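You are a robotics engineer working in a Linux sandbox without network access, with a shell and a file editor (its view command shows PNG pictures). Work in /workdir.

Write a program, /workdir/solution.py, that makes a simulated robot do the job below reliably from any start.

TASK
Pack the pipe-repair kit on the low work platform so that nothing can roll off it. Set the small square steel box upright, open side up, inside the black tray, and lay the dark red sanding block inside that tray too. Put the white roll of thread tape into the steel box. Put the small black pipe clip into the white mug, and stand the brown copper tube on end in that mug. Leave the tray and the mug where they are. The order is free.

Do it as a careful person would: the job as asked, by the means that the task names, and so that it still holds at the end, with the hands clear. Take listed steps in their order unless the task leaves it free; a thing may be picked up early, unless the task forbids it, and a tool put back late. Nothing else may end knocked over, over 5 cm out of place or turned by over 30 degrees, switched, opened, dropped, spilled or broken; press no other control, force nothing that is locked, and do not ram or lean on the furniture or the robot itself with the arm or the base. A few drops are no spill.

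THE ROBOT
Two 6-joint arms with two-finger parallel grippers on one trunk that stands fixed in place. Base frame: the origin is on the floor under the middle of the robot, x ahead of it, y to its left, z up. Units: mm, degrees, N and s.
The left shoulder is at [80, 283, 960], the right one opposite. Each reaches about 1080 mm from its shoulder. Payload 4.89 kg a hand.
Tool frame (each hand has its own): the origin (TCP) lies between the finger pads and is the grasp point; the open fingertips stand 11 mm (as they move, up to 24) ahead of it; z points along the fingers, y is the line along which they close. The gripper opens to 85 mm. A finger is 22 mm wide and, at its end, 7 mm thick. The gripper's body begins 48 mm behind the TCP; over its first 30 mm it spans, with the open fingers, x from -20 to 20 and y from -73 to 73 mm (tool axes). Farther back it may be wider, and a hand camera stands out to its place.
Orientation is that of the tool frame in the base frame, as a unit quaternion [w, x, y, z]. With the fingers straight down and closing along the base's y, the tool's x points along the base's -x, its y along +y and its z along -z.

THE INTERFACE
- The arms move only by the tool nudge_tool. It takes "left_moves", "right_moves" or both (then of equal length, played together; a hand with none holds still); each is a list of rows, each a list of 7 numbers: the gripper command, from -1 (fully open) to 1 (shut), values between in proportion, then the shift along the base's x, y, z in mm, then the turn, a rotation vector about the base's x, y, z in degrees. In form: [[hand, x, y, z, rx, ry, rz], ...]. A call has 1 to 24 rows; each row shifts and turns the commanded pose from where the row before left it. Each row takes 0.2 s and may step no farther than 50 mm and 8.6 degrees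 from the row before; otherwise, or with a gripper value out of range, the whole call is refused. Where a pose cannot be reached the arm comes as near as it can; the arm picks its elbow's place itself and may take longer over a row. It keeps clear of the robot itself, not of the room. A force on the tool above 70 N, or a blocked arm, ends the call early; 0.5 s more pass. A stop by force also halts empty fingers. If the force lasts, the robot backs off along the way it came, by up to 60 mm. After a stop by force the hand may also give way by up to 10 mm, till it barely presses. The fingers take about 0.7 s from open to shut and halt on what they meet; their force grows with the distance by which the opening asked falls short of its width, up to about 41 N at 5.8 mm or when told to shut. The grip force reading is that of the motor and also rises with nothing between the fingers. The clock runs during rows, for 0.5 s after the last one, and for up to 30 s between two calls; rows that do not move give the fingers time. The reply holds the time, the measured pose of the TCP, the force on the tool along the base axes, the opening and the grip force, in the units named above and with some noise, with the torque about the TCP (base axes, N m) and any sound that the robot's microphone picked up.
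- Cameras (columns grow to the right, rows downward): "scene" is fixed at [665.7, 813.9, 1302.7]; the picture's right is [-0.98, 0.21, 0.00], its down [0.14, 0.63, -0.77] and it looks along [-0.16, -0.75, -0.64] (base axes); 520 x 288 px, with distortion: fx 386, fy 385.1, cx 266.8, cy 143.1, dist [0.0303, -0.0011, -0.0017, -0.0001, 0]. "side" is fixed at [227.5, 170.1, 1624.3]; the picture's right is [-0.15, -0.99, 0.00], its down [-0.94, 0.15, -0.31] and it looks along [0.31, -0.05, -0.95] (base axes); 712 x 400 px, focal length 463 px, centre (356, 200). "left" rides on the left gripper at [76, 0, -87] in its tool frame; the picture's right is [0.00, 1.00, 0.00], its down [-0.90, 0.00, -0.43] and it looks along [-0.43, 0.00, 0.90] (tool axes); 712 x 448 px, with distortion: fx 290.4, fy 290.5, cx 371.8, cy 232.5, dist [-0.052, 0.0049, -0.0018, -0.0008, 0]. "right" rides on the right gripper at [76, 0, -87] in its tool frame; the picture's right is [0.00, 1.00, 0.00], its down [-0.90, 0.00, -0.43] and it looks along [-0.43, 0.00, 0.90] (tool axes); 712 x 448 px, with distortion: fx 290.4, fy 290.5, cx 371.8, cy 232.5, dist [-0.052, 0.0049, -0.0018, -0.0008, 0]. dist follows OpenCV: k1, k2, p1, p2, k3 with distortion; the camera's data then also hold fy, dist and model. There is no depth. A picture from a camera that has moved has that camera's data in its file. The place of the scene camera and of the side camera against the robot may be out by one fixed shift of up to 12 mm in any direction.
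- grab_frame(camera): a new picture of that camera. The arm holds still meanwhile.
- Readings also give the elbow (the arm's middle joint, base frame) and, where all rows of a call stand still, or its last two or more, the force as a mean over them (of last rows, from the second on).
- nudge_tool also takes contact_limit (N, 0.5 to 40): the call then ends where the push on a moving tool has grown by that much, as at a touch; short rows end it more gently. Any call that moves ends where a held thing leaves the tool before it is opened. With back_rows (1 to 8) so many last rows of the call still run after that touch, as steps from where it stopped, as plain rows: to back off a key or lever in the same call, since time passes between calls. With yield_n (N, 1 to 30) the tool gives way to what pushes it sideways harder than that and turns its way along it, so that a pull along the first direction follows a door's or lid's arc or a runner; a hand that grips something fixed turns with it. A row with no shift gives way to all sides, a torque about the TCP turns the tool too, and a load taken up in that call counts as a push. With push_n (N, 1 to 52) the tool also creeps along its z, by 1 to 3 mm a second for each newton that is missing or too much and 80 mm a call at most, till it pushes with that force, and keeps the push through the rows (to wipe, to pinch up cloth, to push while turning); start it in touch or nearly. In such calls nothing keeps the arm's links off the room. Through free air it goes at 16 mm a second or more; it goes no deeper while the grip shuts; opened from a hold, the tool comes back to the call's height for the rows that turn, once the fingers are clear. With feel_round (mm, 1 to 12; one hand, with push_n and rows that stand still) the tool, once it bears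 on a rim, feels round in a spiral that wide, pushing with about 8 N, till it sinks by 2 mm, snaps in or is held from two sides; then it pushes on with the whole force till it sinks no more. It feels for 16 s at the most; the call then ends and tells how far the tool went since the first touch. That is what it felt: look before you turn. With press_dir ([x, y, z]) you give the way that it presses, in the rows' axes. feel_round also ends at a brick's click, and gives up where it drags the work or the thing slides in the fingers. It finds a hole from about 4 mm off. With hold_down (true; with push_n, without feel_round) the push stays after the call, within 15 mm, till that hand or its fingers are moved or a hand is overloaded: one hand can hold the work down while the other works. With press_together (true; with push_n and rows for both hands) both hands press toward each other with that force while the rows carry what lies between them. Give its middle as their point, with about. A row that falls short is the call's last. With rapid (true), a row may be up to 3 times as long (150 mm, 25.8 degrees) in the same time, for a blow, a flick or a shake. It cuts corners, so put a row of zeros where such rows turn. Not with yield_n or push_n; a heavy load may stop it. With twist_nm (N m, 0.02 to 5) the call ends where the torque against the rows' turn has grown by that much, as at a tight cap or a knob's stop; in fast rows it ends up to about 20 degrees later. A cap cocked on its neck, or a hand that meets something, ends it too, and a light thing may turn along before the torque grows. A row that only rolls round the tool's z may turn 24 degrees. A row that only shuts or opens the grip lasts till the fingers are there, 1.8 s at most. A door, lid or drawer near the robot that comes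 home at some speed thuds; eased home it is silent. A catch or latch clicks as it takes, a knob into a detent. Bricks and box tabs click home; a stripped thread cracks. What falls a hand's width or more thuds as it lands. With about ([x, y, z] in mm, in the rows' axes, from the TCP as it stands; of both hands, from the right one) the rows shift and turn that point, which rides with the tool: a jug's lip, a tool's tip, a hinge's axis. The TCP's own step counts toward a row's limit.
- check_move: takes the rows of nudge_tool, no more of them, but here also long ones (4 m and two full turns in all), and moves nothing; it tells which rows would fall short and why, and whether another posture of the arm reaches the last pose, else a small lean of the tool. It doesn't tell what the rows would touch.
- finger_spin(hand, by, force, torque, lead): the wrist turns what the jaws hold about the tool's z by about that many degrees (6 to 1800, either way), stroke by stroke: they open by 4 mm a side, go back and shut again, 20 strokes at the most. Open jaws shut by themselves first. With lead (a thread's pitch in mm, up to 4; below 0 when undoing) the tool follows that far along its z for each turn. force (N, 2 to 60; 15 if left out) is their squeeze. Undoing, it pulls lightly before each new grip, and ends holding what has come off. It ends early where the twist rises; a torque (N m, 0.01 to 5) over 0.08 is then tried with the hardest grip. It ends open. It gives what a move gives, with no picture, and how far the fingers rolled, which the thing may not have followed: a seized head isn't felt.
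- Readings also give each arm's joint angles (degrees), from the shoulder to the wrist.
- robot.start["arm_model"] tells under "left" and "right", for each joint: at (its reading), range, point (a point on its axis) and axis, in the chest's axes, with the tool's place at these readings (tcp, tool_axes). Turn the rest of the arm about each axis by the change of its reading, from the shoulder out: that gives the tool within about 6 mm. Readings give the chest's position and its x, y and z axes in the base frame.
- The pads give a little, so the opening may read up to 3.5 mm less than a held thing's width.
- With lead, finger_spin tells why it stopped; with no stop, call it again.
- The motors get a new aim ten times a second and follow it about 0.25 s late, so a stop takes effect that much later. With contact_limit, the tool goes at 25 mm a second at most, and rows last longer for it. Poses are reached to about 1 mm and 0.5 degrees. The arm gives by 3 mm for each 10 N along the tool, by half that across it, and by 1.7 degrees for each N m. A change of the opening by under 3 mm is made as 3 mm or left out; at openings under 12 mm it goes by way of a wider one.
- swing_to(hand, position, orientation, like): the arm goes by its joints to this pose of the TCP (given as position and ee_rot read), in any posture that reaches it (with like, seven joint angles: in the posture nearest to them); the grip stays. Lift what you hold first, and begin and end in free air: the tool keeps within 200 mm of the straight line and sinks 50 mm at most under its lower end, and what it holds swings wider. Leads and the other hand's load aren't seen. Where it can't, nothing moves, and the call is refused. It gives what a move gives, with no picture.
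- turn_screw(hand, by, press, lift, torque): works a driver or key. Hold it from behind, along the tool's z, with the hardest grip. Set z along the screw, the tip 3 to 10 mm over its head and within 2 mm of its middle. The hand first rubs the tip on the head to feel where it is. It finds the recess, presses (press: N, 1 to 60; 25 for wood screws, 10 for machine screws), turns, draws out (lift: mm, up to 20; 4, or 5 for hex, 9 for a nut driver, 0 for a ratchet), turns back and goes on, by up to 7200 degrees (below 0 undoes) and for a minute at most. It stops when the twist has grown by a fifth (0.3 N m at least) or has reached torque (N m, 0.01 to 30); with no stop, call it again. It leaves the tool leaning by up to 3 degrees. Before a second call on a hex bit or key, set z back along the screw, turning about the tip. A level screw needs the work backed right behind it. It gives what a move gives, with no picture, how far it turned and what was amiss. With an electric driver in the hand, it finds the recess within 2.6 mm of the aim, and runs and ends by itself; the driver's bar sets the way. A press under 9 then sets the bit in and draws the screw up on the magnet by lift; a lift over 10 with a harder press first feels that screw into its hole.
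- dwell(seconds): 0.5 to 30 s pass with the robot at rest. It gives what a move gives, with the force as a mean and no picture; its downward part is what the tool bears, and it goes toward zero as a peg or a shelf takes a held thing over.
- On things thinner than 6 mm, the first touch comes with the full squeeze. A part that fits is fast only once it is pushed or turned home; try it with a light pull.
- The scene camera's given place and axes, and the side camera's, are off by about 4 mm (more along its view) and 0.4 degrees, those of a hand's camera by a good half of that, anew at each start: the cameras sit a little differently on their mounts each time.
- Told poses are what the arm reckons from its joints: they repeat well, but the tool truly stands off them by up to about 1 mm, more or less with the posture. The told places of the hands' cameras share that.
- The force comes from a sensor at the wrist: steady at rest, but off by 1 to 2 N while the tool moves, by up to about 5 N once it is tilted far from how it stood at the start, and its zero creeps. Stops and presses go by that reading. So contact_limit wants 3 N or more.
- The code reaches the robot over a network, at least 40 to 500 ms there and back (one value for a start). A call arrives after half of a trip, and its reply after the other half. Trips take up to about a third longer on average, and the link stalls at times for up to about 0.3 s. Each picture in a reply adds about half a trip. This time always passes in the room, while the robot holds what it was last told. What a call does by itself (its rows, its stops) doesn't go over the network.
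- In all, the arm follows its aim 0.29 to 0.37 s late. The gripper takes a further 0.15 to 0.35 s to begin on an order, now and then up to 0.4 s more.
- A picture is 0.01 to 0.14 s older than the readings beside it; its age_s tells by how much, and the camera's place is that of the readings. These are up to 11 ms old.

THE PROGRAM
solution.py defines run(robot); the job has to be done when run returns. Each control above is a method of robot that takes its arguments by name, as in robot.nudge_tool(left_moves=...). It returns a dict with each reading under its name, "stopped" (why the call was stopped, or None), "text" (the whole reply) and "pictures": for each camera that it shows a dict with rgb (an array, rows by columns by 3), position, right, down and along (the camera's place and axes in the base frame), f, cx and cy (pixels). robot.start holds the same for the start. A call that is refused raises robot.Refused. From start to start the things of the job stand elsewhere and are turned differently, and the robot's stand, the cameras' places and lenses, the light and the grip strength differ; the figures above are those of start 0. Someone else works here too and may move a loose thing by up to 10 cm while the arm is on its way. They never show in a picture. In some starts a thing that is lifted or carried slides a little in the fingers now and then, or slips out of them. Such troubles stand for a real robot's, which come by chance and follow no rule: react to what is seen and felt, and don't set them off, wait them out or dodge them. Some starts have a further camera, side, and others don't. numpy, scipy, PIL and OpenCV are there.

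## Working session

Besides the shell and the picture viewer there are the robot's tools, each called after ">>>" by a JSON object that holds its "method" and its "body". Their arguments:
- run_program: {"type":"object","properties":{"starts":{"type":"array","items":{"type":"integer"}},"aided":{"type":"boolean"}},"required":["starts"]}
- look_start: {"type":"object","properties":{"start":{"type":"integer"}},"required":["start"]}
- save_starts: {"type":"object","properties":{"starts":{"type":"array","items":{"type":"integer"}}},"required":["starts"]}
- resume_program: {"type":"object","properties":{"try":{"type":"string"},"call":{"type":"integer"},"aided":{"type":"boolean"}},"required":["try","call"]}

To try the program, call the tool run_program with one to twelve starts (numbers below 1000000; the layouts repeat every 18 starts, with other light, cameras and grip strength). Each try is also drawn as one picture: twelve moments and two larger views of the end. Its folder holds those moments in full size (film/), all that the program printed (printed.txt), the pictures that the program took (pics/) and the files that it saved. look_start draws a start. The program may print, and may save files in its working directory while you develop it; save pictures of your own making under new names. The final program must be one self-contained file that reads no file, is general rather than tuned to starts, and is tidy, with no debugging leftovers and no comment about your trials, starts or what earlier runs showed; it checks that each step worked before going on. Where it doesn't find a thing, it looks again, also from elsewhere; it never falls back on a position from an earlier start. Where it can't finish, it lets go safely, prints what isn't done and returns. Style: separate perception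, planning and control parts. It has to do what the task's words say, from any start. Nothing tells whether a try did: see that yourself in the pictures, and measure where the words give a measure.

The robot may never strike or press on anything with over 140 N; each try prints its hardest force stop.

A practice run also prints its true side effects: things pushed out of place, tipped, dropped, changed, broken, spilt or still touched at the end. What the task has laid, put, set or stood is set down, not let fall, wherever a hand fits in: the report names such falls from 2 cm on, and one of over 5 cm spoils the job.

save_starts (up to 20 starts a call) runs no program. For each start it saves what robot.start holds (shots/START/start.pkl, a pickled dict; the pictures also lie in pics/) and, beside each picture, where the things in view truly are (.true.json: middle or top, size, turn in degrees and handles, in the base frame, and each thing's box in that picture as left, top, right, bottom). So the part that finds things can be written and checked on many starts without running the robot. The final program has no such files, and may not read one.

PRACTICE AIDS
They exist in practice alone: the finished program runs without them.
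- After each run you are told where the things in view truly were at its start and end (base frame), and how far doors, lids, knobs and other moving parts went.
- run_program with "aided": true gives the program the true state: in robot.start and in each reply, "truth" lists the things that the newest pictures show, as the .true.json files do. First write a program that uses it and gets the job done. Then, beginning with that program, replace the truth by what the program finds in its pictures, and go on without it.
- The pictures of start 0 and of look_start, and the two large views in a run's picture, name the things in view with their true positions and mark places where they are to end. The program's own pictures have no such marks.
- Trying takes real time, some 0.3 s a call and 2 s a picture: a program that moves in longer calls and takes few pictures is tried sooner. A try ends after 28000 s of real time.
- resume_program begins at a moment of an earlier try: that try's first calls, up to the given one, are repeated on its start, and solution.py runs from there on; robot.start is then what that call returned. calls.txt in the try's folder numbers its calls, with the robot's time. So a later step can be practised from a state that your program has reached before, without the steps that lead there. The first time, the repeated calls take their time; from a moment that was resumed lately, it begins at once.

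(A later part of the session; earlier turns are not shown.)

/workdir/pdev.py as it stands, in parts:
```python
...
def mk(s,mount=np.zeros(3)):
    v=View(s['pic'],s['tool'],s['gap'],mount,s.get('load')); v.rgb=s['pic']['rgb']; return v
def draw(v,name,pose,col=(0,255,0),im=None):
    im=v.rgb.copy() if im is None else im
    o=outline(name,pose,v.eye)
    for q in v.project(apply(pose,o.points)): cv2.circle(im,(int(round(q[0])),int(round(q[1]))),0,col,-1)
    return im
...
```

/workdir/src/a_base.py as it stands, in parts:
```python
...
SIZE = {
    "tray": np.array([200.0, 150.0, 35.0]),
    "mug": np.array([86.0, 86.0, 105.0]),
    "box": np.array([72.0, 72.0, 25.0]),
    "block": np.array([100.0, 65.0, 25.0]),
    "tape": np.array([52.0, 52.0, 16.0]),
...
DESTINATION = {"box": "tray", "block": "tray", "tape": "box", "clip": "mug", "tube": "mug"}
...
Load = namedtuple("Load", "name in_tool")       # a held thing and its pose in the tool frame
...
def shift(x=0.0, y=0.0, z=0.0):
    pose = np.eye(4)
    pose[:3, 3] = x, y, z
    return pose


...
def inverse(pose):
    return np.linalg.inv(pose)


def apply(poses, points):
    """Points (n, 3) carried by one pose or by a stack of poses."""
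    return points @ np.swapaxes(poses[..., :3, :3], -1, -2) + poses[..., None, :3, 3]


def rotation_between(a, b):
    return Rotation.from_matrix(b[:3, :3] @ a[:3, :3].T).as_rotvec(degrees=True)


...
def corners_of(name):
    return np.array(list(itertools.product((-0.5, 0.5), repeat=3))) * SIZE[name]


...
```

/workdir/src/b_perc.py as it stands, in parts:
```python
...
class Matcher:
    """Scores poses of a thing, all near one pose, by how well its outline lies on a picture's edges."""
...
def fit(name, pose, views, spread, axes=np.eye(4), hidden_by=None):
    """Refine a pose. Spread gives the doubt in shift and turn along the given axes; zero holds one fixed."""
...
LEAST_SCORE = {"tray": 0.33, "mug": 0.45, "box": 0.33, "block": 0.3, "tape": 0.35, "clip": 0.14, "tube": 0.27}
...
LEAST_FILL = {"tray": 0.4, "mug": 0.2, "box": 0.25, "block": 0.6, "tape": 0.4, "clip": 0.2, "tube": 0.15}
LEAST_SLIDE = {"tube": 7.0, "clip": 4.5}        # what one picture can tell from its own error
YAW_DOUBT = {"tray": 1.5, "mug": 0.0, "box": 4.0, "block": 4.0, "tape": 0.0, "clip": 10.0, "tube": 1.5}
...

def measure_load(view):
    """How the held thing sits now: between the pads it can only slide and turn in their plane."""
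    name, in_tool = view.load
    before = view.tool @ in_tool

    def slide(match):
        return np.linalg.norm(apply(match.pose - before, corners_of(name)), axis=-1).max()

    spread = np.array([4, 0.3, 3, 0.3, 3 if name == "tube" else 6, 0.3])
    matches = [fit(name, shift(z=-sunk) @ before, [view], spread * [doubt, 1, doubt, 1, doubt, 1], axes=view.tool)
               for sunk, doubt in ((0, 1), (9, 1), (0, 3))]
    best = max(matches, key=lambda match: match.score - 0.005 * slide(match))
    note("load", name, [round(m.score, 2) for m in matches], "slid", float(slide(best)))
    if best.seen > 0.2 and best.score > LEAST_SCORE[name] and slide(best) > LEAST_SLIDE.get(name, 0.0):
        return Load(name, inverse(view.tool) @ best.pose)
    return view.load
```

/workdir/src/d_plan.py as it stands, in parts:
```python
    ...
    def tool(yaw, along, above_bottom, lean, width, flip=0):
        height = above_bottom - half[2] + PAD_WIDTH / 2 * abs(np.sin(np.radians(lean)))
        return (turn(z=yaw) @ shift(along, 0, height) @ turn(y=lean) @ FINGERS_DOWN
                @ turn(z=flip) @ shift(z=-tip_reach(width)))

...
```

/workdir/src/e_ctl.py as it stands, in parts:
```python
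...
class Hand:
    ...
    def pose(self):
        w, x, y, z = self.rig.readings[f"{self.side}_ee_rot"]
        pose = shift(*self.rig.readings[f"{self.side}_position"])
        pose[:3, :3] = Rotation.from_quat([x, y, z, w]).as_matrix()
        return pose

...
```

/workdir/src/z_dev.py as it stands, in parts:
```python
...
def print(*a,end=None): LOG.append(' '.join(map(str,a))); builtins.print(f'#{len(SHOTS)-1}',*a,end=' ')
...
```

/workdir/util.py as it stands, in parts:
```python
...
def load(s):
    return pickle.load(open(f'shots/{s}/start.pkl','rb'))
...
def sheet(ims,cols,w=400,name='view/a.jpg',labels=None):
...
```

```bash
cd /workdir && cat > t26.py <<'E'
from pdev import *
def note(*a): pass
L=pickle.load(open('loads.pkl','rb'))
part=int(sys.argv[1]); res=[]
for k,s in enumerate(L):
    if k%2!=part: continue
    s['load']=Load(*s['load']); v=mk(s,s['mount']); v.white=s['white']; name,in_tool=v.load; before=v.tool@in_tool
    spread=np.array([4,0.3,3,0.3,3 if name=='tube' else 6,0.3])
    ms=[fit(name,shift(z=-sunk)@before,[v],spread*[d,1,d,1,d,1],axes=v.tool) for sunk,d in((0,1),(9,1),(0,3))]
    row=[]
    for m in ms:
        M=Matcher(name,m.pose,v,0.7); sl=np.linalg.norm(apply(m.pose-before,corners_of(name)),axis=-1).max()
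        row.append((m.score,m.seen,M(m.pose[None])[0]/max(M.total,1),M.seen,sl,np.linalg.norm(rotation_between(before,m.pose)),m.pose))
    res.append((k,row))
pickle.dump(res,open(f'lres{part}.pkl','wb'))
E
export OMP_NUM_THREADS=1; python t26.py 0 & python t26.py 1; wait
cat > t27.py <<'E'
from pdev import *
L=pickle.load(open('loads.pkl','rb')); R=dict(pickle.load(open('lres0.pkl','rb'))+pickle.load(open('lres1.pkl','rb')))
for k,s in enumerate(L):
    row=R[k]; name=s['load'][0]; b=int(np.argmax([r[0]-0.005*r[4] for r in row]))
    if row[b][4]>{'tube':7,'clip':4.5}.get(name,4.5):
        before=s['tool']@s['load'][1]
        print(k,s['run'][5:],s['i'],name,'best',b,' | '.join(f'{r[0]:.2f} {r[1]:.2f} re{r[2]:.2f} sl{r[4]:.0f} rot{r[5]:.0f}' for r in row),'d',(row[b][6]-before)[:3,3].round(),'' if s['truth'] is None else ('true',(s['truth']-before)[:3,3].round(),s['tilt']))
for n in DESTINATION:
    a=np.array([R[k][0][:6] for k,s in enumerate(L) if s['load'][0]==n]); print(n,len(a),np.percentile(a,[0,10,50,90,100],axis=0).T.round(2).tolist())
E
python t27.py
```

```text
2 016_start2 13 box best 1 0.62 0.80 re0.71 sl9 rot0 | 0.71 0.81 re0.71 sl9 rot0 | 0.41 1.00 re0.57 sl50 rot22 d [-0.  0. -9.] ('true', array([ 1.,  0., -9.]), 0)
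7 016_start2 32 block best 2 0.62 0.61 re0.63 sl6 rot3 | 0.56 0.63 re0.62 sl7 rot4 | 0.63 0.61 re0.63 sl6 rot3 d [ 2.  2. -3.] ('true', array([ 1.,  1., -3.]), 1)
20 016_start3 40 clip best 2 0.32 0.80 re0.34 sl4 rot2 | 0.33 0.80 re0.36 sl8 rot0 | 0.40 0.94 re0.44 sl15 rot31 d [-2.  9. -3.] ('true', array([ 1.,  2., -3.]), 3)
29 016_start4 31 clip best 2 0.47 0.81 re0.49 sl5 rot3 | 0.48 0.82 re0.51 sl9 rot4 | 0.51 0.82 re0.52 sl11 rot4 d [ 4.  6. -6.] ('true', array([ 0., -1.,  2.]), 1)
36 017_start11 12 block best 2 0.51 0.59 re0.51 sl1 rot0 | 0.45 0.62 re0.52 sl5 rot4 | 0.54 0.60 re0.55 sl7 rot3 d [ 5. -2. -1.] ('true', array([1., 0., 1.]), 1)
56 017_start6 49 tube best 1 0.63 0.55 re0.66 sl8 rot3 | 0.69 0.57 re0.71 sl8 rot0 | 0.67 0.57 re0.69 sl10 rot2 d [ 1.  2. -7.] ('true', array([-1., -1., -0.]), 90)
65 017_start7 40 clip best 2 0.40 0.80 re0.43 sl5 rot4 | 0.43 0.81 re0.48 sl11 rot4 | 0.47 0.81 re0.49 sl14 rot6 d [ 7.  6. -8.] ('true', array([ 2.,  1., -1.]), 0)
84 018_start108 35 block best 2 0.52 0.62 re0.52 sl1 rot1 | 0.34 0.80 re0.43 sl2 rot1 | 0.57 0.62 re0.58 sl6 rot1 d [-4.  4. -1.] 
109 018_start118 40 clip best 2 0.46 0.81 re0.49 sl5 rot3 | 0.47 0.83 re0.50 sl9 rot4 | 0.49 0.83 re0.51 sl10 rot4 d [ 3.  6. -6.] 
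117 018_start120 30 block best 2 0.36 0.61 re0.29 sl6 rot6 | 0.31 0.63 re0.34 sl6 rot4 | 0.42 0.56 re0.44 sl11 rot6 d [-0.  5.  3.] 
118 018_start120 31 block best 0 0.53 0.61 re0.58 sl8 rot6 | 0.25 0.81 re0.32 sl2 rot1 | 0.54 0.61 re0.56 sl8 rot6 d [-2. -1.  2.] 
123 018_start121 11 box best 2 0.65 0.78 re0.67 sl6 rot2 | 0.63 0.79 re0.67 sl7 rot2 | 0.66 0.79 re0.67 sl6 rot2 d [ 3. -3. -4.] 
124 018_start121 12 box best 0 0.64 0.80 re0.68 sl6 rot3 | 0.61 0.80 re0.62 sl7 rot1 | 0.38 1.00 re0.52 sl40 rot11 d [-3.  2. -3.] 
128 018_start121 30 block best 2 0.41 0.56 re0.50 sl8 rot0 | 0.37 0.58 re0.49 sl8 rot0 | 0.44 0.55 re0.48 sl8 rot4 d [ 2. -6.  0.] 
130 018_start121 39 clip best 2 0.23 0.82 re0.23 sl1 rot3 | 0.18 0.85 re0.22 sl6 rot1 | 0.39 1.00 re0.51 sl21 rot30 d [14.  6. -3.] 
142 018_start122 40 block best 1 0.40 0.58 re0.45 sl14 rot12 | 0.49 0.83 re0.54 sl10 rot1 | 0.48 0.83 re0.53 sl10 rot1 d [  1.   0. -10.] 
143 018_start122 41 block best 2 0.38 0.65 re0.53 sl19 rot13 | 0.42 0.67 re0.51 sl20 rot14 | 0.52 0.82 re0.56 sl23 rot17 d [-0.  1. -8.] 
144 018_start122 42 block best 2 0.51 0.67 re0.44 sl3 rot2 | 0.50 0.82 re0.55 sl7 rot4 | 0.59 0.84 re0.60 sl5 rot0 d [ 4. -3. -1.] 
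155 018_start123 40 clip best 2 0.48 0.81 re0.51 sl5 rot1 | 0.50 0.82 re0.54 sl9 rot2 | 0.53 0.82 re0.55 sl12 rot3 d [ 4.  7. -7.] 
170 024_start109 12 box best 0 0.84 0.78 re0.85 sl5 rot2 | 0.82 0.78 re0.85 sl6 rot2 | 0.63 0.99 re0.75 sl46 rot23 d [ 1.  1. -4.] 
174 024_start109 35 block best 2 0.30 0.81 re0.33 sl6 rot0 | 0.22 0.81 re0.33 sl6 rot0 | 0.32 0.81 re0.34 sl6 rot0 d [-4. -4. -0.] 
175 024_start109 36 block best 2 0.44 0.82 re0.53 sl9 rot1 | 0.51 0.83 re0.53 sl10 rot0 | 0.51 0.82 re0.52 sl9 rot1 d [-3.  3. -8.] 
177 024_start109 45 clip best 2 0.37 0.75 re0.40 sl2 rot8 | 0.33 0.77 re0.35 sl7 rot6 | 0.40 0.75 re0.41 sl6 rot18 d [-1.  0. -1.] 
183 024_start110 20 clip best 2 0.23 0.82 re0.25 sl3 rot7 | 0.19 0.85 re0.24 sl9 rot6 | 0.35 0.97 re0.40 sl14 rot32 d [ 1. -0.  5.] 
213 024_start112 49 tube best 2 0.57 0.56 re0.61 sl6 rot2 | 0.59 0.57 re0.63 sl10 rot1 | 0.60 0.57 re0.64 sl11 rot1 d [-6.  3. -7.] 
217 024_start112 53 tube best 0 0.58 0.54 re0.65 sl8 rot3 | 0.57 0.56 re0.60 sl11 rot2 | 0.21 0.52 re0.24 sl37 rot15 d [ 1. -1. -4.] 
231 024_start124 11 box best 2 0.59 0.77 re0.66 sl1 rot0 | 0.44 0.78 re0.49 sl7 rot3 | 0.81 0.47 re0.83 sl33 rot27 d [ 2. -2. 16.] 
box 42 [[0.49, 0.57, 0.65, 0.78, 0.85], [0.53, 0.66, 0.77, 0.78, 1.0], [0.49, 0.57, 0.66, 0.78, 0.86], [0.53, 0.68, 0.77, 0.78, 1.0], [0.51, 0.67, 1.57, 4.75, 9.09], [0.08, 0.15, 0.54, 2.02, 3.44]]
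block 42 [[0.3, 0.4, 0.52, 0.65, 0.83], [0.56, 0.59, 0.61, 0.79, 0.82], [0.29, 0.44, 0.53, 0.67, 0.84], [0.57, 0.58, 0.61, 0.77, 0.83], [0.61, 0.7, 2.13, 7.59, 18.7], [0.11, 0.25, 1.05, 5.53, 12.95]]
tape 60 [[0.64, 0.7, 0.81, 0.9, 0.92], [0.76, 0.79, 0.82, 0.83, 0.84], [0.64, 0.71, 0.82, 0.91, 0.93], [0.75, 0.78, 0.81, 0.83, 0.83], [0.2, 0.38, 0.63, 1.3, 3.54], [0.03, 0.07, 0.32, 0.66, 1.3]]
clip 41 [[0.17, 0.25, 0.4, 0.49, 0.54], [0.73, 0.75, 0.8, 0.83, 0.85], [0.17, 0.26, 0.41, 0.51, 0.54], [0.73, 0.75, 0.8, 0.83, 0.94], [0.3, 0.86, 1.98, 4.43, 5.28], [0.03, 0.29, 1.91, 5.21, 7.54]]
tube 47 [[0.43, 0.56, 0.65, 0.72, 0.79], [0.51, 0.52, 0.54, 0.55, 0.56], [0.51, 0.62, 0.67, 0.73, 0.8], [0.52, 0.52, 0.54, 0.55, 0.56], [0.76, 1.53, 3.12, 6.04, 8.27], [0.1, 0.19, 0.8, 1.83, 2.84]]
```

```bash
cd /workdir && cat > t28.py <<'E'
from pdev import *
L=pickle.load(open('loads.pkl','rb')); ims=[];lab=[]
for k in map(int,sys.argv[1:]):
    s=L[k]; s['load']=Load(*s['load']); v=mk(s,s['mount']); v.white=s['white']; name,in_tool=v.load; before=v.tool@in_tool
    im=(255*(v.rgb/255.)**.7).astype(np.uint8); im=draw(v,name,before,im=im); im=draw(v,name,shift(z=-9)@before,(255,255,0),im=im)
    ims.append(im[60:,136:576]); lab.append(f"{k} {s['run'][5:]} {s['i']}")
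sheet(ims,3,440,labels=lab)
E
python t28.py 174 175 117 128 142 183
```

```text
(no output)
```

View /workdir/view/a.jpg

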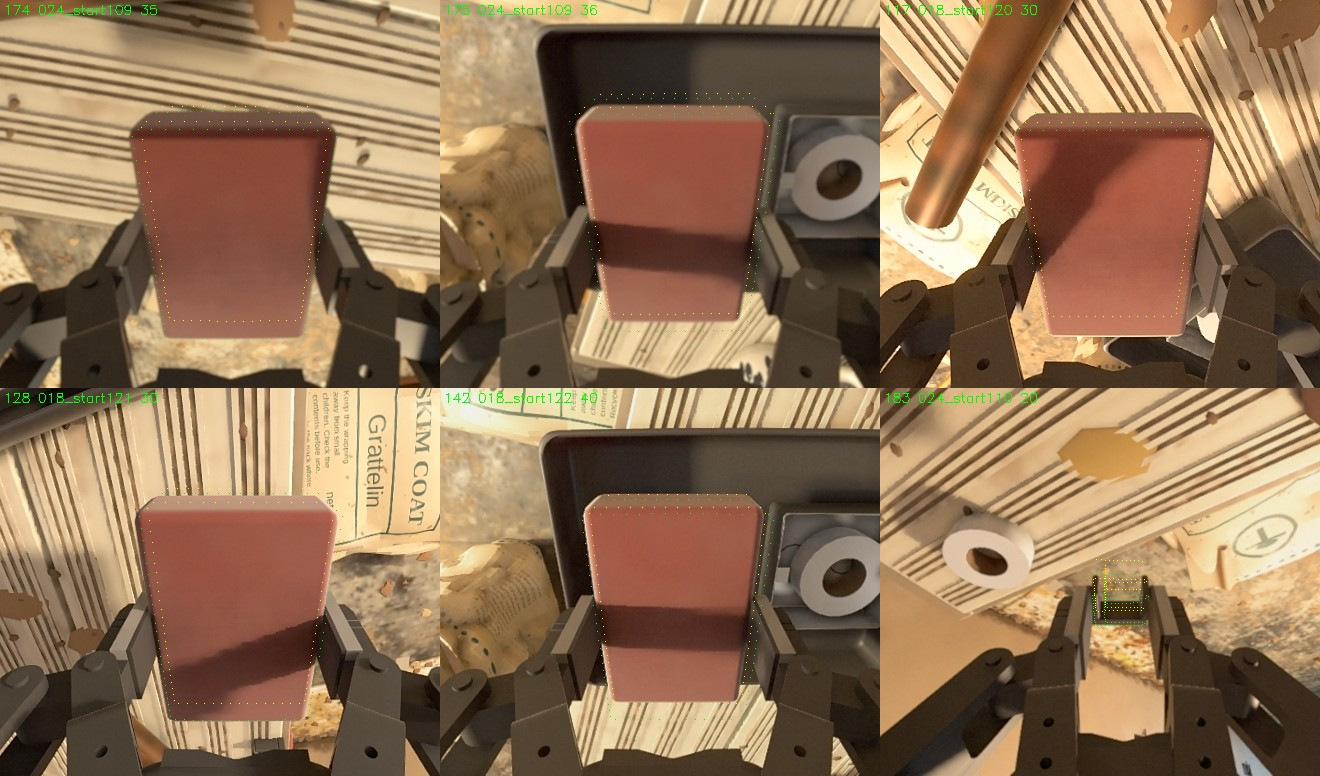

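```bash
cd /workdir && cat > t29.py <<'E'
from pdev import *
def note(*a): pass
L=pickle.load(open('loads.pkl','rb'))
part=int(sys.argv[1]); res=[]
for k,s in enumerate(L):
    if 'pick' in s['tag']: first=s['load']
    if k%2!=part or s['load'][0]=='tape': continue
    s['load']=Load(*first); v=mk(s,s['mount']); v.white=s['white']; name,in_tool=v.load; before=v.tool@in_tool
    spread=np.array([2,0.3,2,0.3,3 if name=='tube' else 1.2,0.3])
    ms=[fit(name,shift(z=-sunk)@before,[v],spread,axes=v.tool) for sunk in(0,5,10,15)]
    row=[]
    for m in ms:
        sl=np.linalg.norm(apply(m.pose-before,corners_of(name)),axis=-1).max()
        row.append((m.score,m.seen,sl,np.linalg.norm(rotation_between(before,m.pose)),m.pose,before))
    res.append((k,row))
pickle.dump(res,open(f'lres{part}.pkl','wb'))
E
export OMP_NUM_THREADS=1; python t29.py 0 & python t29.py 1; wait
cat > t27.py <<'E'
from pdev import *
L=pickle.load(open('loads.pkl','rb')); R=dict(pickle.load(open('lres0.pkl','rb'))+pickle.load(open('lres1.pkl','rb')))
for k,s in enumerate(L):
    if k not in R: continue
    row=R[k]; name=s['load'][0]; row=row[:1] if name=='clip' else row; b=int(np.argmax([r[0]-0.006*r[2] for r in row]))
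    if row[b][2]>{'tube':6,'clip':4}.get(name,4):
        before=row[0][5]
        print(k,s['run'][5:],s['i'],name,'best',b,' | '.join(f'{r[0]:.2f} sl{r[2]:.0f} r{r[3]:.0f}' for r in row),'d',(row[b][4]-before)[:3,3].round(),'' if s['truth'] is None else ('true',(s['truth']-before)[:3,3].round(),s['tilt']))
for n in ('box','block','clip','tube'):
    a=np.array([R[k][0][:4] for k,s in enumerate(L) if s['load'][0]==n]); print(n,len(a),np.percentile(a,[0,10,50,90,100],axis=0).T.round(2).tolist())
E
python t27.py
```

```text
2 016_start2 13 box best 2 0.48 sl9 r1 | 0.65 sl9 r1 | 0.69 sl10 r0 | 0.62 sl11 r0 d [ -0.   0. -10.] ('true', array([ 1.,  0., -9.]), 0)
11 016_start2 50 tube best 1 0.58 sl4 r1 | 0.60 sl6 r1 | 0.57 sl11 r1 | 0.55 sl17 r3 d [-0. -1. -6.] ('true', array([ 2., -0., -1.]), 90)
56 017_start6 49 tube best 1 0.63 sl4 r1 | 0.68 sl7 r0 | 0.67 sl9 r0 | 0.65 sl17 r3 d [ 1.  1. -6.] ('true', array([-1., -1., -0.]), 90)
124 018_start121 12 box best 1 0.55 sl7 r1 | 0.65 sl7 r1 | 0.64 sl8 r0 | 0.53 sl11 r1 d [-0. -0. -7.] 
129 018_start121 31 block best 1 0.48 sl4 r1 | 0.49 sl5 r1 | 0.36 sl5 r1 | 0.10 sl7 r0 d [-0. -0. -4.] 
142 018_start122 40 block best 2 0.33 sl5 r1 | 0.42 sl10 r0 | 0.48 sl11 r1 | 0.43 sl12 r1 d [  1.   0. -10.] 
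143 018_start122 41 block best 2 0.31 sl9 r0 | 0.37 sl11 r1 | 0.48 sl10 r1 | 0.47 sl15 r0 d [ 2. -1. -9.] 
144 018_start122 42 block best 2 0.28 sl6 r1 | 0.46 sl10 r0 | 0.52 sl11 r1 | 0.47 sl12 r1 d [  0.   0. -10.] 
175 024_start109 36 block best 2 0.29 sl9 r1 | 0.46 sl9 r1 | 0.48 sl9 r0 | 0.39 sl9 r0 d [ 1. -1. -9.] 
203 024_start112 11 box best 1 0.55 sl4 r1 | 0.58 sl5 r0 | 0.51 sl5 r0 | 0.30 sl8 r1 d [ 0. -1. -4.] 
215 024_start112 51 tube best 1 0.57 sl5 r2 | 0.58 sl7 r1 | 0.57 sl10 r1 | 0.54 sl16 r2 d [-1. -0. -6.] 
216 024_start112 52 tube best 1 0.54 sl6 r2 | 0.57 sl8 r2 | 0.56 sl10 r0 | 0.55 sl16 r1 d [-1. -0. -6.] 
217 024_start112 53 tube best 1 0.57 sl9 r4 | 0.58 sl8 r3 | 0.58 sl10 r1 | 0.55 sl14 r0 d [-0. -1. -5.] 
230 024_start113 51 tube best 1 0.77 sl4 r1 | 0.80 sl7 r0 | 0.79 sl8 r1 | 0.74 sl17 r3 d [-0. -0. -6.] 
box 42 [[0.48, 0.55, 0.65, 0.77, 0.84], [0.54, 0.59, 0.77, 0.78, 0.8], [0.52, 0.67, 1.17, 2.4, 9.19], [0.05, 0.13, 0.37, 0.92, 1.27]]
block 42 [[0.28, 0.36, 0.5, 0.63, 0.79], [0.57, 0.59, 0.61, 0.78, 0.82], [0.44, 0.68, 1.5, 3.96, 8.87], [0.08, 0.2, 0.59, 0.9, 1.48]]
clip 41 [[0.17, 0.24, 0.39, 0.48, 0.5], [0.73, 0.75, 0.79, 0.82, 0.84], [0.17, 0.42, 1.02, 2.38, 3.3], [0.04, 0.08, 0.34, 0.89, 1.19]]
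tube 47 [[0.42, 0.56, 0.64, 0.72, 0.77], [0.52, 0.52, 0.54, 0.55, 0.56], [0.35, 0.93, 2.5, 4.48, 9.13], [0.1, 0.26, 0.65, 1.64, 3.99]]
```

```bash
cd /workdir && cat ed.py; grep -n "h 11\|short tube\|sank\|dragged\|STOP\|clip in mug\|load tube" runs/024_start112/log.txt | tail -42 | cut -c1-250
```

```text
def sub(f,*pairs):
    f='/workdir/src/'+f; s=open(f).read()
    for a,b in zip(pairs[::2],pairs[1::2]):
        assert s.count(a)==1,(f,a,s.count(a))
        s=s.replace(a,b)
    open(f,'w').write(s)
111:  [254s #49] fit measure_load tube 1v s0.59 f0.81 seen0.57 at [479.1 205.7 815.6] moved [-3.7  1.6  1.5] tilt 89 
112:  [254s #49] fit measure_load tube 1v s0.61 f0.79 seen0.56 at [476.  207.6 816.5] moved [-6.7  3.5 -6.6] tilt 89 
113:  [254s #49] load tube [0.57, 0.59, 0.61] slid 4.42
115:  [265s #49] STOP stopped in row 24 (right hand): the force on the tool changed by as much as was asked; the commanded pose now lies on the row's line, as far along as the tool g [[0.5, 0.1, 1.6], [-0.1, -0.1, 1.8]]
116:  [265s #49] short tube 11.14
117:  [268s #49] dragged [-4. 10.  0.] [-0.1 -1.   0. ]
118:  [275s #49] STOP stopped in row 8 (right hand): the force on the tool changed by as much as was asked; the commanded pose now lies on the row's line, as far along as the tool go [[0.4, -0.1, 1.3], [-0.6, -0.1, 1.9]]
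119:  [275s #49] sank to 11.24 from 11.14
120:  [279s #50] fit measure_load tube 1v s0.57 f0.77 seen0.54 at [483.9 203.3 820.6] moved [ 0.4 -0.8 -1.9] tilt 89 
121:  [279s #50] fit measure_load tube 1v s0.56 f0.76 seen0.56 at [481.6 204.7 812.7] moved [-2.   0.6 -0.8] tilt 89 
122:  [279s #50] fit measure_load tube 1v s0.54 f0.74 seen0.55 at [476.4 208.  822.8] moved [-7.2  3.9  0.2] tilt 84 
123:  [279s #50] load tube [0.57, 0.56, 0.54] slid 2.99
125:  [291s #50] STOP stopped in row 24 (right hand): the force on the tool changed by as much as was asked; the commanded pose now lies on the row's line, as far along as the tool g [[0.5, 0.5, 1.6], [-0.9, -1.0, 1.6]]
126:  [291s #50] short tube 11.22
127:  [293s #50] dragged [-4. 10.  0.] [-0.1 -1.   0. ]
128:  [301s #50] STOP stopped in row 9 (right hand): the force on the tool changed by as much as was asked; the commanded pose now lies on the row's line, as far along as the tool go [[0.4, 0.3, 1.9], [-0.3, -0.1, 2.0]]
129:  [301s #50] sank to 10.72 from 11.22
130:  [305s #51] fit measure_load tube 1v s0.57 f0.75 seen0.54 at [483.8 202.3 818.2] moved [ 0.3 -0.8 -3.3] tilt 89 
131:  [305s #51] fit measure_load tube 1v s0.58 f0.74 seen0.56 at [483.3 202.6 813.6] moved [-0.2 -0.5  1.1] tilt 90 
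132:  [305s #51] fit measure_load tube 1v s0.59 f0.71 seen0.56 at [478.7 205.5 816. ] moved [-4.7  2.3 -5.5] tilt 86 
133:  [305s #51] load tube [0.57, 0.58, 0.59] slid 4.88
135:  [316s #51] STOP stopped in row 24 (right hand): the force on the tool changed by as much as was asked; the commanded pose now lies on the row's line, as far along as the tool g [[0.7, -0.2, 0.6], [-0.2, -1.0, 1.6]]
136:  [316s #51] short tube 11.36
137:  [319s #51] dragged [-4. 10.  0.] [-0.1 -1.   0. ]
138:  [325s #51] STOP stopped in row 8 (right hand): the force on the tool changed by as much as was asked; the commanded pose now lies on the row's line, as far along as the tool go [[0.3, 0.0, 0.5], [0.0, -0.6, 1.7]]
139:  [325s #51] sank to 10.76 from 11.36
140:  [329s #52] fit measure_load tube 1v s0.55 f0.76 seen0.54 at [483.9 202.5 820. ] moved [ 0.5 -0.9 -2.1] tilt 88 
141:  [329s #52] fit measure_load tube 1v s0.55 f0.76 seen0.56 at [483.1 202.9 812. ] moved [-0.3 -0.4 -1.1] tilt 89 
142:  [329s #52] fit measure_load tube 1v s0.29 f0.72 seen0.54 at [475.8 207.4 821.3] moved [-7.6  4.  -0.8] tilt 88 
143:  [329s #52] load tube [0.55, 0.55, 0.29] slid 5.68
145:  [340s #52] STOP stopped in row 24 (right hand): the force on the tool changed by as much as was asked; the commanded pose now lies on the row's line, as far along as the tool g [[0.5, -0.1, 0.4], [-0.9, -0.8, 2.1]]
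146:  [340s #52] short tube 12.72
147:  [343s #52] dragged [-4. 10.  0.] [-0.1 -1.   0. ]
148:  [350s #52] STOP stopped in row 8 (right hand): the force on the tool changed by as much as was asked; the commanded pose now lies on the row's line, as far along as the tool go [[0.8, -0.1, 0.5], [0.3, -0.4, 2.4]]
149:  [350s #52] sank to 12.02 from 12.72
150:  [354s #53] fit measure_load tube 1v s0.58 f0.77 seen0.54 at [485.1 202.3 818.4] moved [ 1.  -1.3 -3.9] tilt 87 
151:  [354s #53] fit measure_load tube 1v s0.58 f0.79 seen0.55 at [484.1 203.  812.6] moved [ 0.1 -0.6 -0.7] tilt 89 
152:  [354s #53] fit measure_load tube 1v s0.21 f0.73 seen0.52 at [478.8 206.8 822.3] moved [-5.2  3.3  0.1] tilt 76 
153:  [354s #53] load tube [0.58, 0.58, 0.21] slid 8.28
155:  [367s #53] STOP stopped in row 4 (right hand): the force on the tool changed by as much as was asked; the commanded pose now lies on the row's line, as far along as the tool go [[0.1, -0.2, 0.6], [0.0, -1.1, 1.2]]
156:  [367s #53] short tube 8.24
157:  [371s #53] STOP stopped in row 8 (right hand): the force on the tool changed by as much as was asked; the commanded pose now lies on the row's line, as far along as the tool go [[0.2, 0.2, 0.8], [-0.6, -1.5, 2.5]]
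```

```bash
cd /workdir && python - <<'E'
from ed import sub
import re
s=open('src/b_perc.py').read()
i=s.index('def measure_load')
s=s[:i]+'''def measure_load(view):
    """How the held thing sits now: between the pads it may have slid down, or turned a little in their plane."""
    name, in_tool = view.load
    before = view.tool @ in_tool

    def slide(match):
        return np.linalg.norm(apply(match.pose - before, corners_of(name)), axis=-1).max()

    spread = (2, 0.3, 2, 0.3, 3 if name == "tube" else 1.2, 0.3)
    matches = [fit(name, shift(z=-sunk) @ before, [view], spread, axes=view.tool)
               for sunk in np.arange(0, SIZE[name][2] - 9, 5)]
    best = max(matches, key=lambda match: match.score - 0.008 * slide(match))
    note("load", name, [round(m.score, 2) for m in matches], "slid", float(slide(best)))
    if best.seen > 0.2 and best.score > LEAST_SCORE[name] and slide(best) > LEAST_SLIDE.get(name, 0.0):
        return Load(name, inverse(view.tool) @ best.pose)
    return view.load


'''
s=s.replace('LEAST_SLIDE = {"tube": 7.0, "clip": 4.5}        #','LEAST_SLIDE = {"tube": 8.0, "clip": 4.5}        #')
open('src/b_perc.py','w').write(s)
E
tail -c 300 src/a_base.py; echo ----; head -c 200 src/b_perc.py
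```

```text
)[0]
    if name in ("tape", "mug"):
        return np.hypot(x, y) < SIZE[name][0] / 2
    return box_distance(np.array([x, y, z]), SIZE[name] / 2) < 0


def tube_foot(pose):
    """The middle of the end that the tube's x axis points to."""
    return pose[:3, 3] + pose[:3, 0] * SIZE["tube"][0] / 2
----
# ======================================================================================
# Perception: pictures
# ======================================================================================
```

```bash
cd /workdir && for r in runs/021* runs/022*; do echo $r; cat $r/printed.txt | cut -c1-420; done; grep "clip in mug" runs/024*/log.txt runs/018*/log.txt | cut -c1-110
```

```text
runs/021_start10
off 0.0 gap 28.1 held [12.  0. 64.] legs -178 tilt 0 -> landed [10.5 -1.3  6. ] legs -179 tilt 0
sank 1; err [-1.7  0.6  0.6] ->  [ 14.  -6. 120.] clip [-8.  9.  6.] mug [ 0. -1.  0.]
runs/021_start12
off 0.0 gap 28.1 held [12.6  0.  63. ] legs 2 tilt 0 -> landed [9.5 0.  6. ] legs 5 tilt 0
sank 1; err [-2.  -2.  -2.8] ->  [-12.  -7. 120.] clip [12.  5.  6.] mug [-4. -1.  1.]
runs/021_start13
off 0.0 gap 28.0 held [12.5 -0.  63. ] legs 179 tilt 0 -> landed [7.1 1.6 6. ] legs 177 tilt 0
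sank 0; err [ 0.2 -0.6  1. ] ->  [ -9. -11. 120.] clip [ 7. 10.  6.] mug [-3. -4.  0.]
runs/021_start14
off 0.0 gap 28.0 held [12. -0. 64.] legs 178 tilt 0 -> landed [11.4 -0.7  6. ] legs -180 tilt 0
sank 0; err [-2.5  0.1  0.1] ->  [ -7. -12. 120.] clip [9. 9. 6.] mug [-4. -4.  2.]
runs/021_start15
off 0.0 gap 27.9 held [12.  0. 64.] legs -178 tilt 1 -> landed [7.4 5.2 6. ] legs -177 tilt 0
Traceback (most recent call last):
  File "solution.py", line 1725, in blind_pick
    try: hand.move([above],step=10.)
         ~~~~~~~~~^^^^^^^^^^^^^^^^^^
  File "solution.py", line 1286, in move
    self._nudge(rows[first:first + self.MAX_ROWS], **options)
    ~~~~~~~~~~~^^^^^^^^^^^^^^^^^^^^^^^^^^^^^^^^^^^^^^^^^^^^^^
  File "solution.py", line 1308, in _nudge
    raise Trouble(f"the {name} slipped out of the fingers")
<run_path>.Trouble: the tube slipped out of the fingers

During handling of the above exception, another exception occurred:

Traceback (most recent call last):
  File "solution.py", line 1748, in run
    plan=plan_transfers(pk.hands,'tube','mug',sc)[0]; hand=plan.hand; blind_pick(pk,plan)
                                                                      ~~~~~~~~~~^^^^^^^^^
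  File "solution.py", line 1727, in blind_pick
    hand.load=None; hand.set_gap(85); see(pk,hand); print('SLIP',name,end=' ')
                                                    ~~~~~^^^^^^^^^^^^^^^^^^^^^
TypeError: print() got an unexpected keyword argument 'end'
runs/021_start4
off 2.5 gap 28.1 held [13. -0. 73.] legs -177 tilt 1 -> landed [-1.3  0.5  6. ] legs -170 tilt 0
sank 11; sank 11; sank 11; sank 11; err [ 2.1 -2.7  1. ] ->  [-29.   7. 131.] clip [-7. -2.  6.] mug [0. 0. 0.]
runs/021_start6
off 0.0 gap 28.1 held [12.2  0.  63. ] legs 176 tilt 0 -> landed [7.7 2.9 6. ] legs 169 tilt 0
sank 0; err [-0.3 -1.9 -0.3] ->  [  6. -14. 120.] clip [-10.   8.   6.] mug [ 3. -4.  0.]
runs/021_start8
off 2.5 gap 28.1 held [11.7 -0.  73. ] legs 179 tilt 0 -> landed [ 5.  -7.8  6. ] legs -171 tilt 0
sank 12; sank 12; sank 12; sank 12; err [ 0.4  0.8 -0.9] ->  [  2.  10. 132.] clip [-1. 11.  6.] mug [ 0. -5.  0.]
runs/022_start12
off 2.5 gap 26.0 held [13.  0. 64.] legs -92 tilt 0 -> landed [ 8.4 -1.8  6. ] legs -89 tilt 0
drag c[-4.  8.] t[-9.  8.] 90 sank 12 c[-3.  9.] t[  9. -17.] 92; drag c[-4. 10.] t[ 2. -8.] 91 sank 12 c[-4. 11.] t[  8. -16.] 92; drag c[-5. 11.] t[ 1. -7.] 91 sank 11 c[-6. 11.] t[  8. -15.] 92; drag c[-6. 11.] t[ 1. -5.] 91 sank 1 c[-7. 11.] t[  7. -14.] 91; err [-2.  -2.  -2.8] ->  [  9. -13. 120.] clip [-6. 11.  6.] mug [ 4. -4.  1.]
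runs/022_start4
off 2.5 gap 28.1 held [12.6 -0.  73. ] legs 178 tilt 0 -> landed [ 5.4 -3.5  6. ] legs 166 tilt 0
drag c[-5.  6.] t[-9.  3.] 90 sank 11 c[-5.  6.] t[ 20. -10.] 93; drag c[-6.  7.] t[ 9. -6.] 92 sank 11 c[-7.  7.] t[20. -9.] 93; drag c[-8.  7.] t[10. -5.] 92 sank 1 c[-10.   7.] t[ 18. -10.] 93; err [ 2.1 -2.7  1. ] ->  [ 14.  -7. 120.] clip [-10.   7.   6.] mug [1. 0. 0.]
runs/022_start6
off 2.5 gap 28.1 held [11.4 -0.  72. ] legs 178 tilt 0 -> landed [ 7.1 -5.9  6. ] legs -162 tilt 0
drag c[-3.  9.] t[-12.  -3.] 90 sank 12 c[-3.  8.] t[17.  1.] 90; drag c[-4.  8.] t[ 5. -2.] 90 sank 12 c[-4.  8.] t[17.  1.] 90; drag c[-6.  8.] t[ 4. -1.] 90 sank 12 c[-6.  8.] t[17.  1.] 89; drag c[-7.  7.] t[ 5. -1.] 89 sank 12 c[-7.  7.] t[17.  0.] 90; err [-0.3 -1.9 -0.3] ->  [-18. -24. 130.] clip [-6.  8.  6.] mug [2. 1. 0.]
runs/022_start8
off 2.5 gap 28.1 held [12.1  0.  73. ] legs -176 tilt 0 -> landed [ 8.9 -0.3  6. ] legs -179 tilt 0
drag c[-9.  5.] t[-10.   6.] 90 sank 12 c[-10.   5.] t[17. -3.] 90; drag c[-11.   5.] t[5. 1.] 90 sank 0 c[-11.   6.] t[16. -2.] 89; err [ 0.4  0.8 -0.9] ->  [ 15.  -2. 120.] clip [-11.   6.   6.] mug [ 3. -2.  0.]
runs/024_start109/log.txt:  [226s #47] clip in mug 0.45 [ 4.5 -7.5] 56.0 
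runs/024_start109/log.txt:  [230s #49] clip in mug 0.48 [ 4.5 -7.5] 56.0 
runs/024_start110/log.txt:  [135s #23] clip in mug 0.48 [7.5 3. ] 128.0 
runs/024_start110/log.txt:  [231s #44] clip in mug 0.65 [9.  4.5] 128.0 
runs/024_start111/log.txt:  [256s #42] clip in mug 0.46 [6.  1.5] 112.0 
runs/024_start111/log.txt:  [264s #44] clip in mug 0.59 [9.  1.5] 112.0 
runs/024_start112/log.txt:  [174s #33] clip in mug 0.48 [6.  1.5] 168.0 
runs/024_start112/log.txt:  [226s #44] clip in mug 0.55 [7.5 1.5] 168.0 
runs/024_start113/log.txt:  [211s #42] clip in mug 0.58 [1.5 9. ] -152.0 
runs/024_start113/log.txt:  [218s #44] clip in mug 0.47 [-3.  6.] -152.0 
runs/018_start108/log.txt:  [233s #47] clip in mug 0.46 [-9.   4.5] 152.0 
runs/018_start108/log.txt:  [239s #49] clip in mug 0.42 [-9.  3.] 152.0 
runs/018_start116/log.txt:  [217s #47] clip in mug 0.44 [7.5 4.5] -88.0 
runs/018_start116/log.txt:  [221s #49] clip in mug 0.62 [6.  7.5] -88.0 
runs/018_start118/log.txt:  [223s #42] clip in mug 0.6 [3.  4.5] -96.0 
runs/018_start118/log.txt:  [229s #44] clip in mug 0.55 [4.5 4.5] -96.0 
runs/018_start118/log.txt:  [289s #55] clip in mug 0.7 [4.5 4.5] -96.0 
runs/018_start120/log.txt:  [262s #42] clip in mug 0.57 [-1.5 -4.5] -40.0 
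runs/018_start120/log.txt:  [268s #44] clip in mug 0.55 [-1.5 -4.5] -40.0 
runs/018_start121/log.txt:  [260s #42] clip in mug 0.24 [15.  13.5] 136.0 on edge
runs/018_start121/log.txt:  [304s #50] clip in mug 0.74 [1.5 3. ] 144.0 
runs/018_start121/log.txt:  [317s #52] clip in mug 0.22 [ 0.  22.5] 0.0 on edge
runs/018_start122/log.txt:  [222s #33] clip in mug 0.41 [-7.5  9. ] 128.0 
runs/018_start122/log.txt:  [296s #46] clip in mug 0.63 [-6.   7.5] 128.0 
runs/018_start123/log.txt:  [233s #42] clip in mug 0.52 [-9. -9.] 128.0 
runs/018_start123/log.txt:  [238s #44] clip in mug 0.52 [-7.5 -7.5] 128.0 
runs/018_start125/log.txt:  [267s #42] clip in mug 0.46 [3.  7.5] -104.0 
runs/018_start125/log.txt:  [274s #44] clip in mug 0.47 [3.  7.5] -104.0 
```

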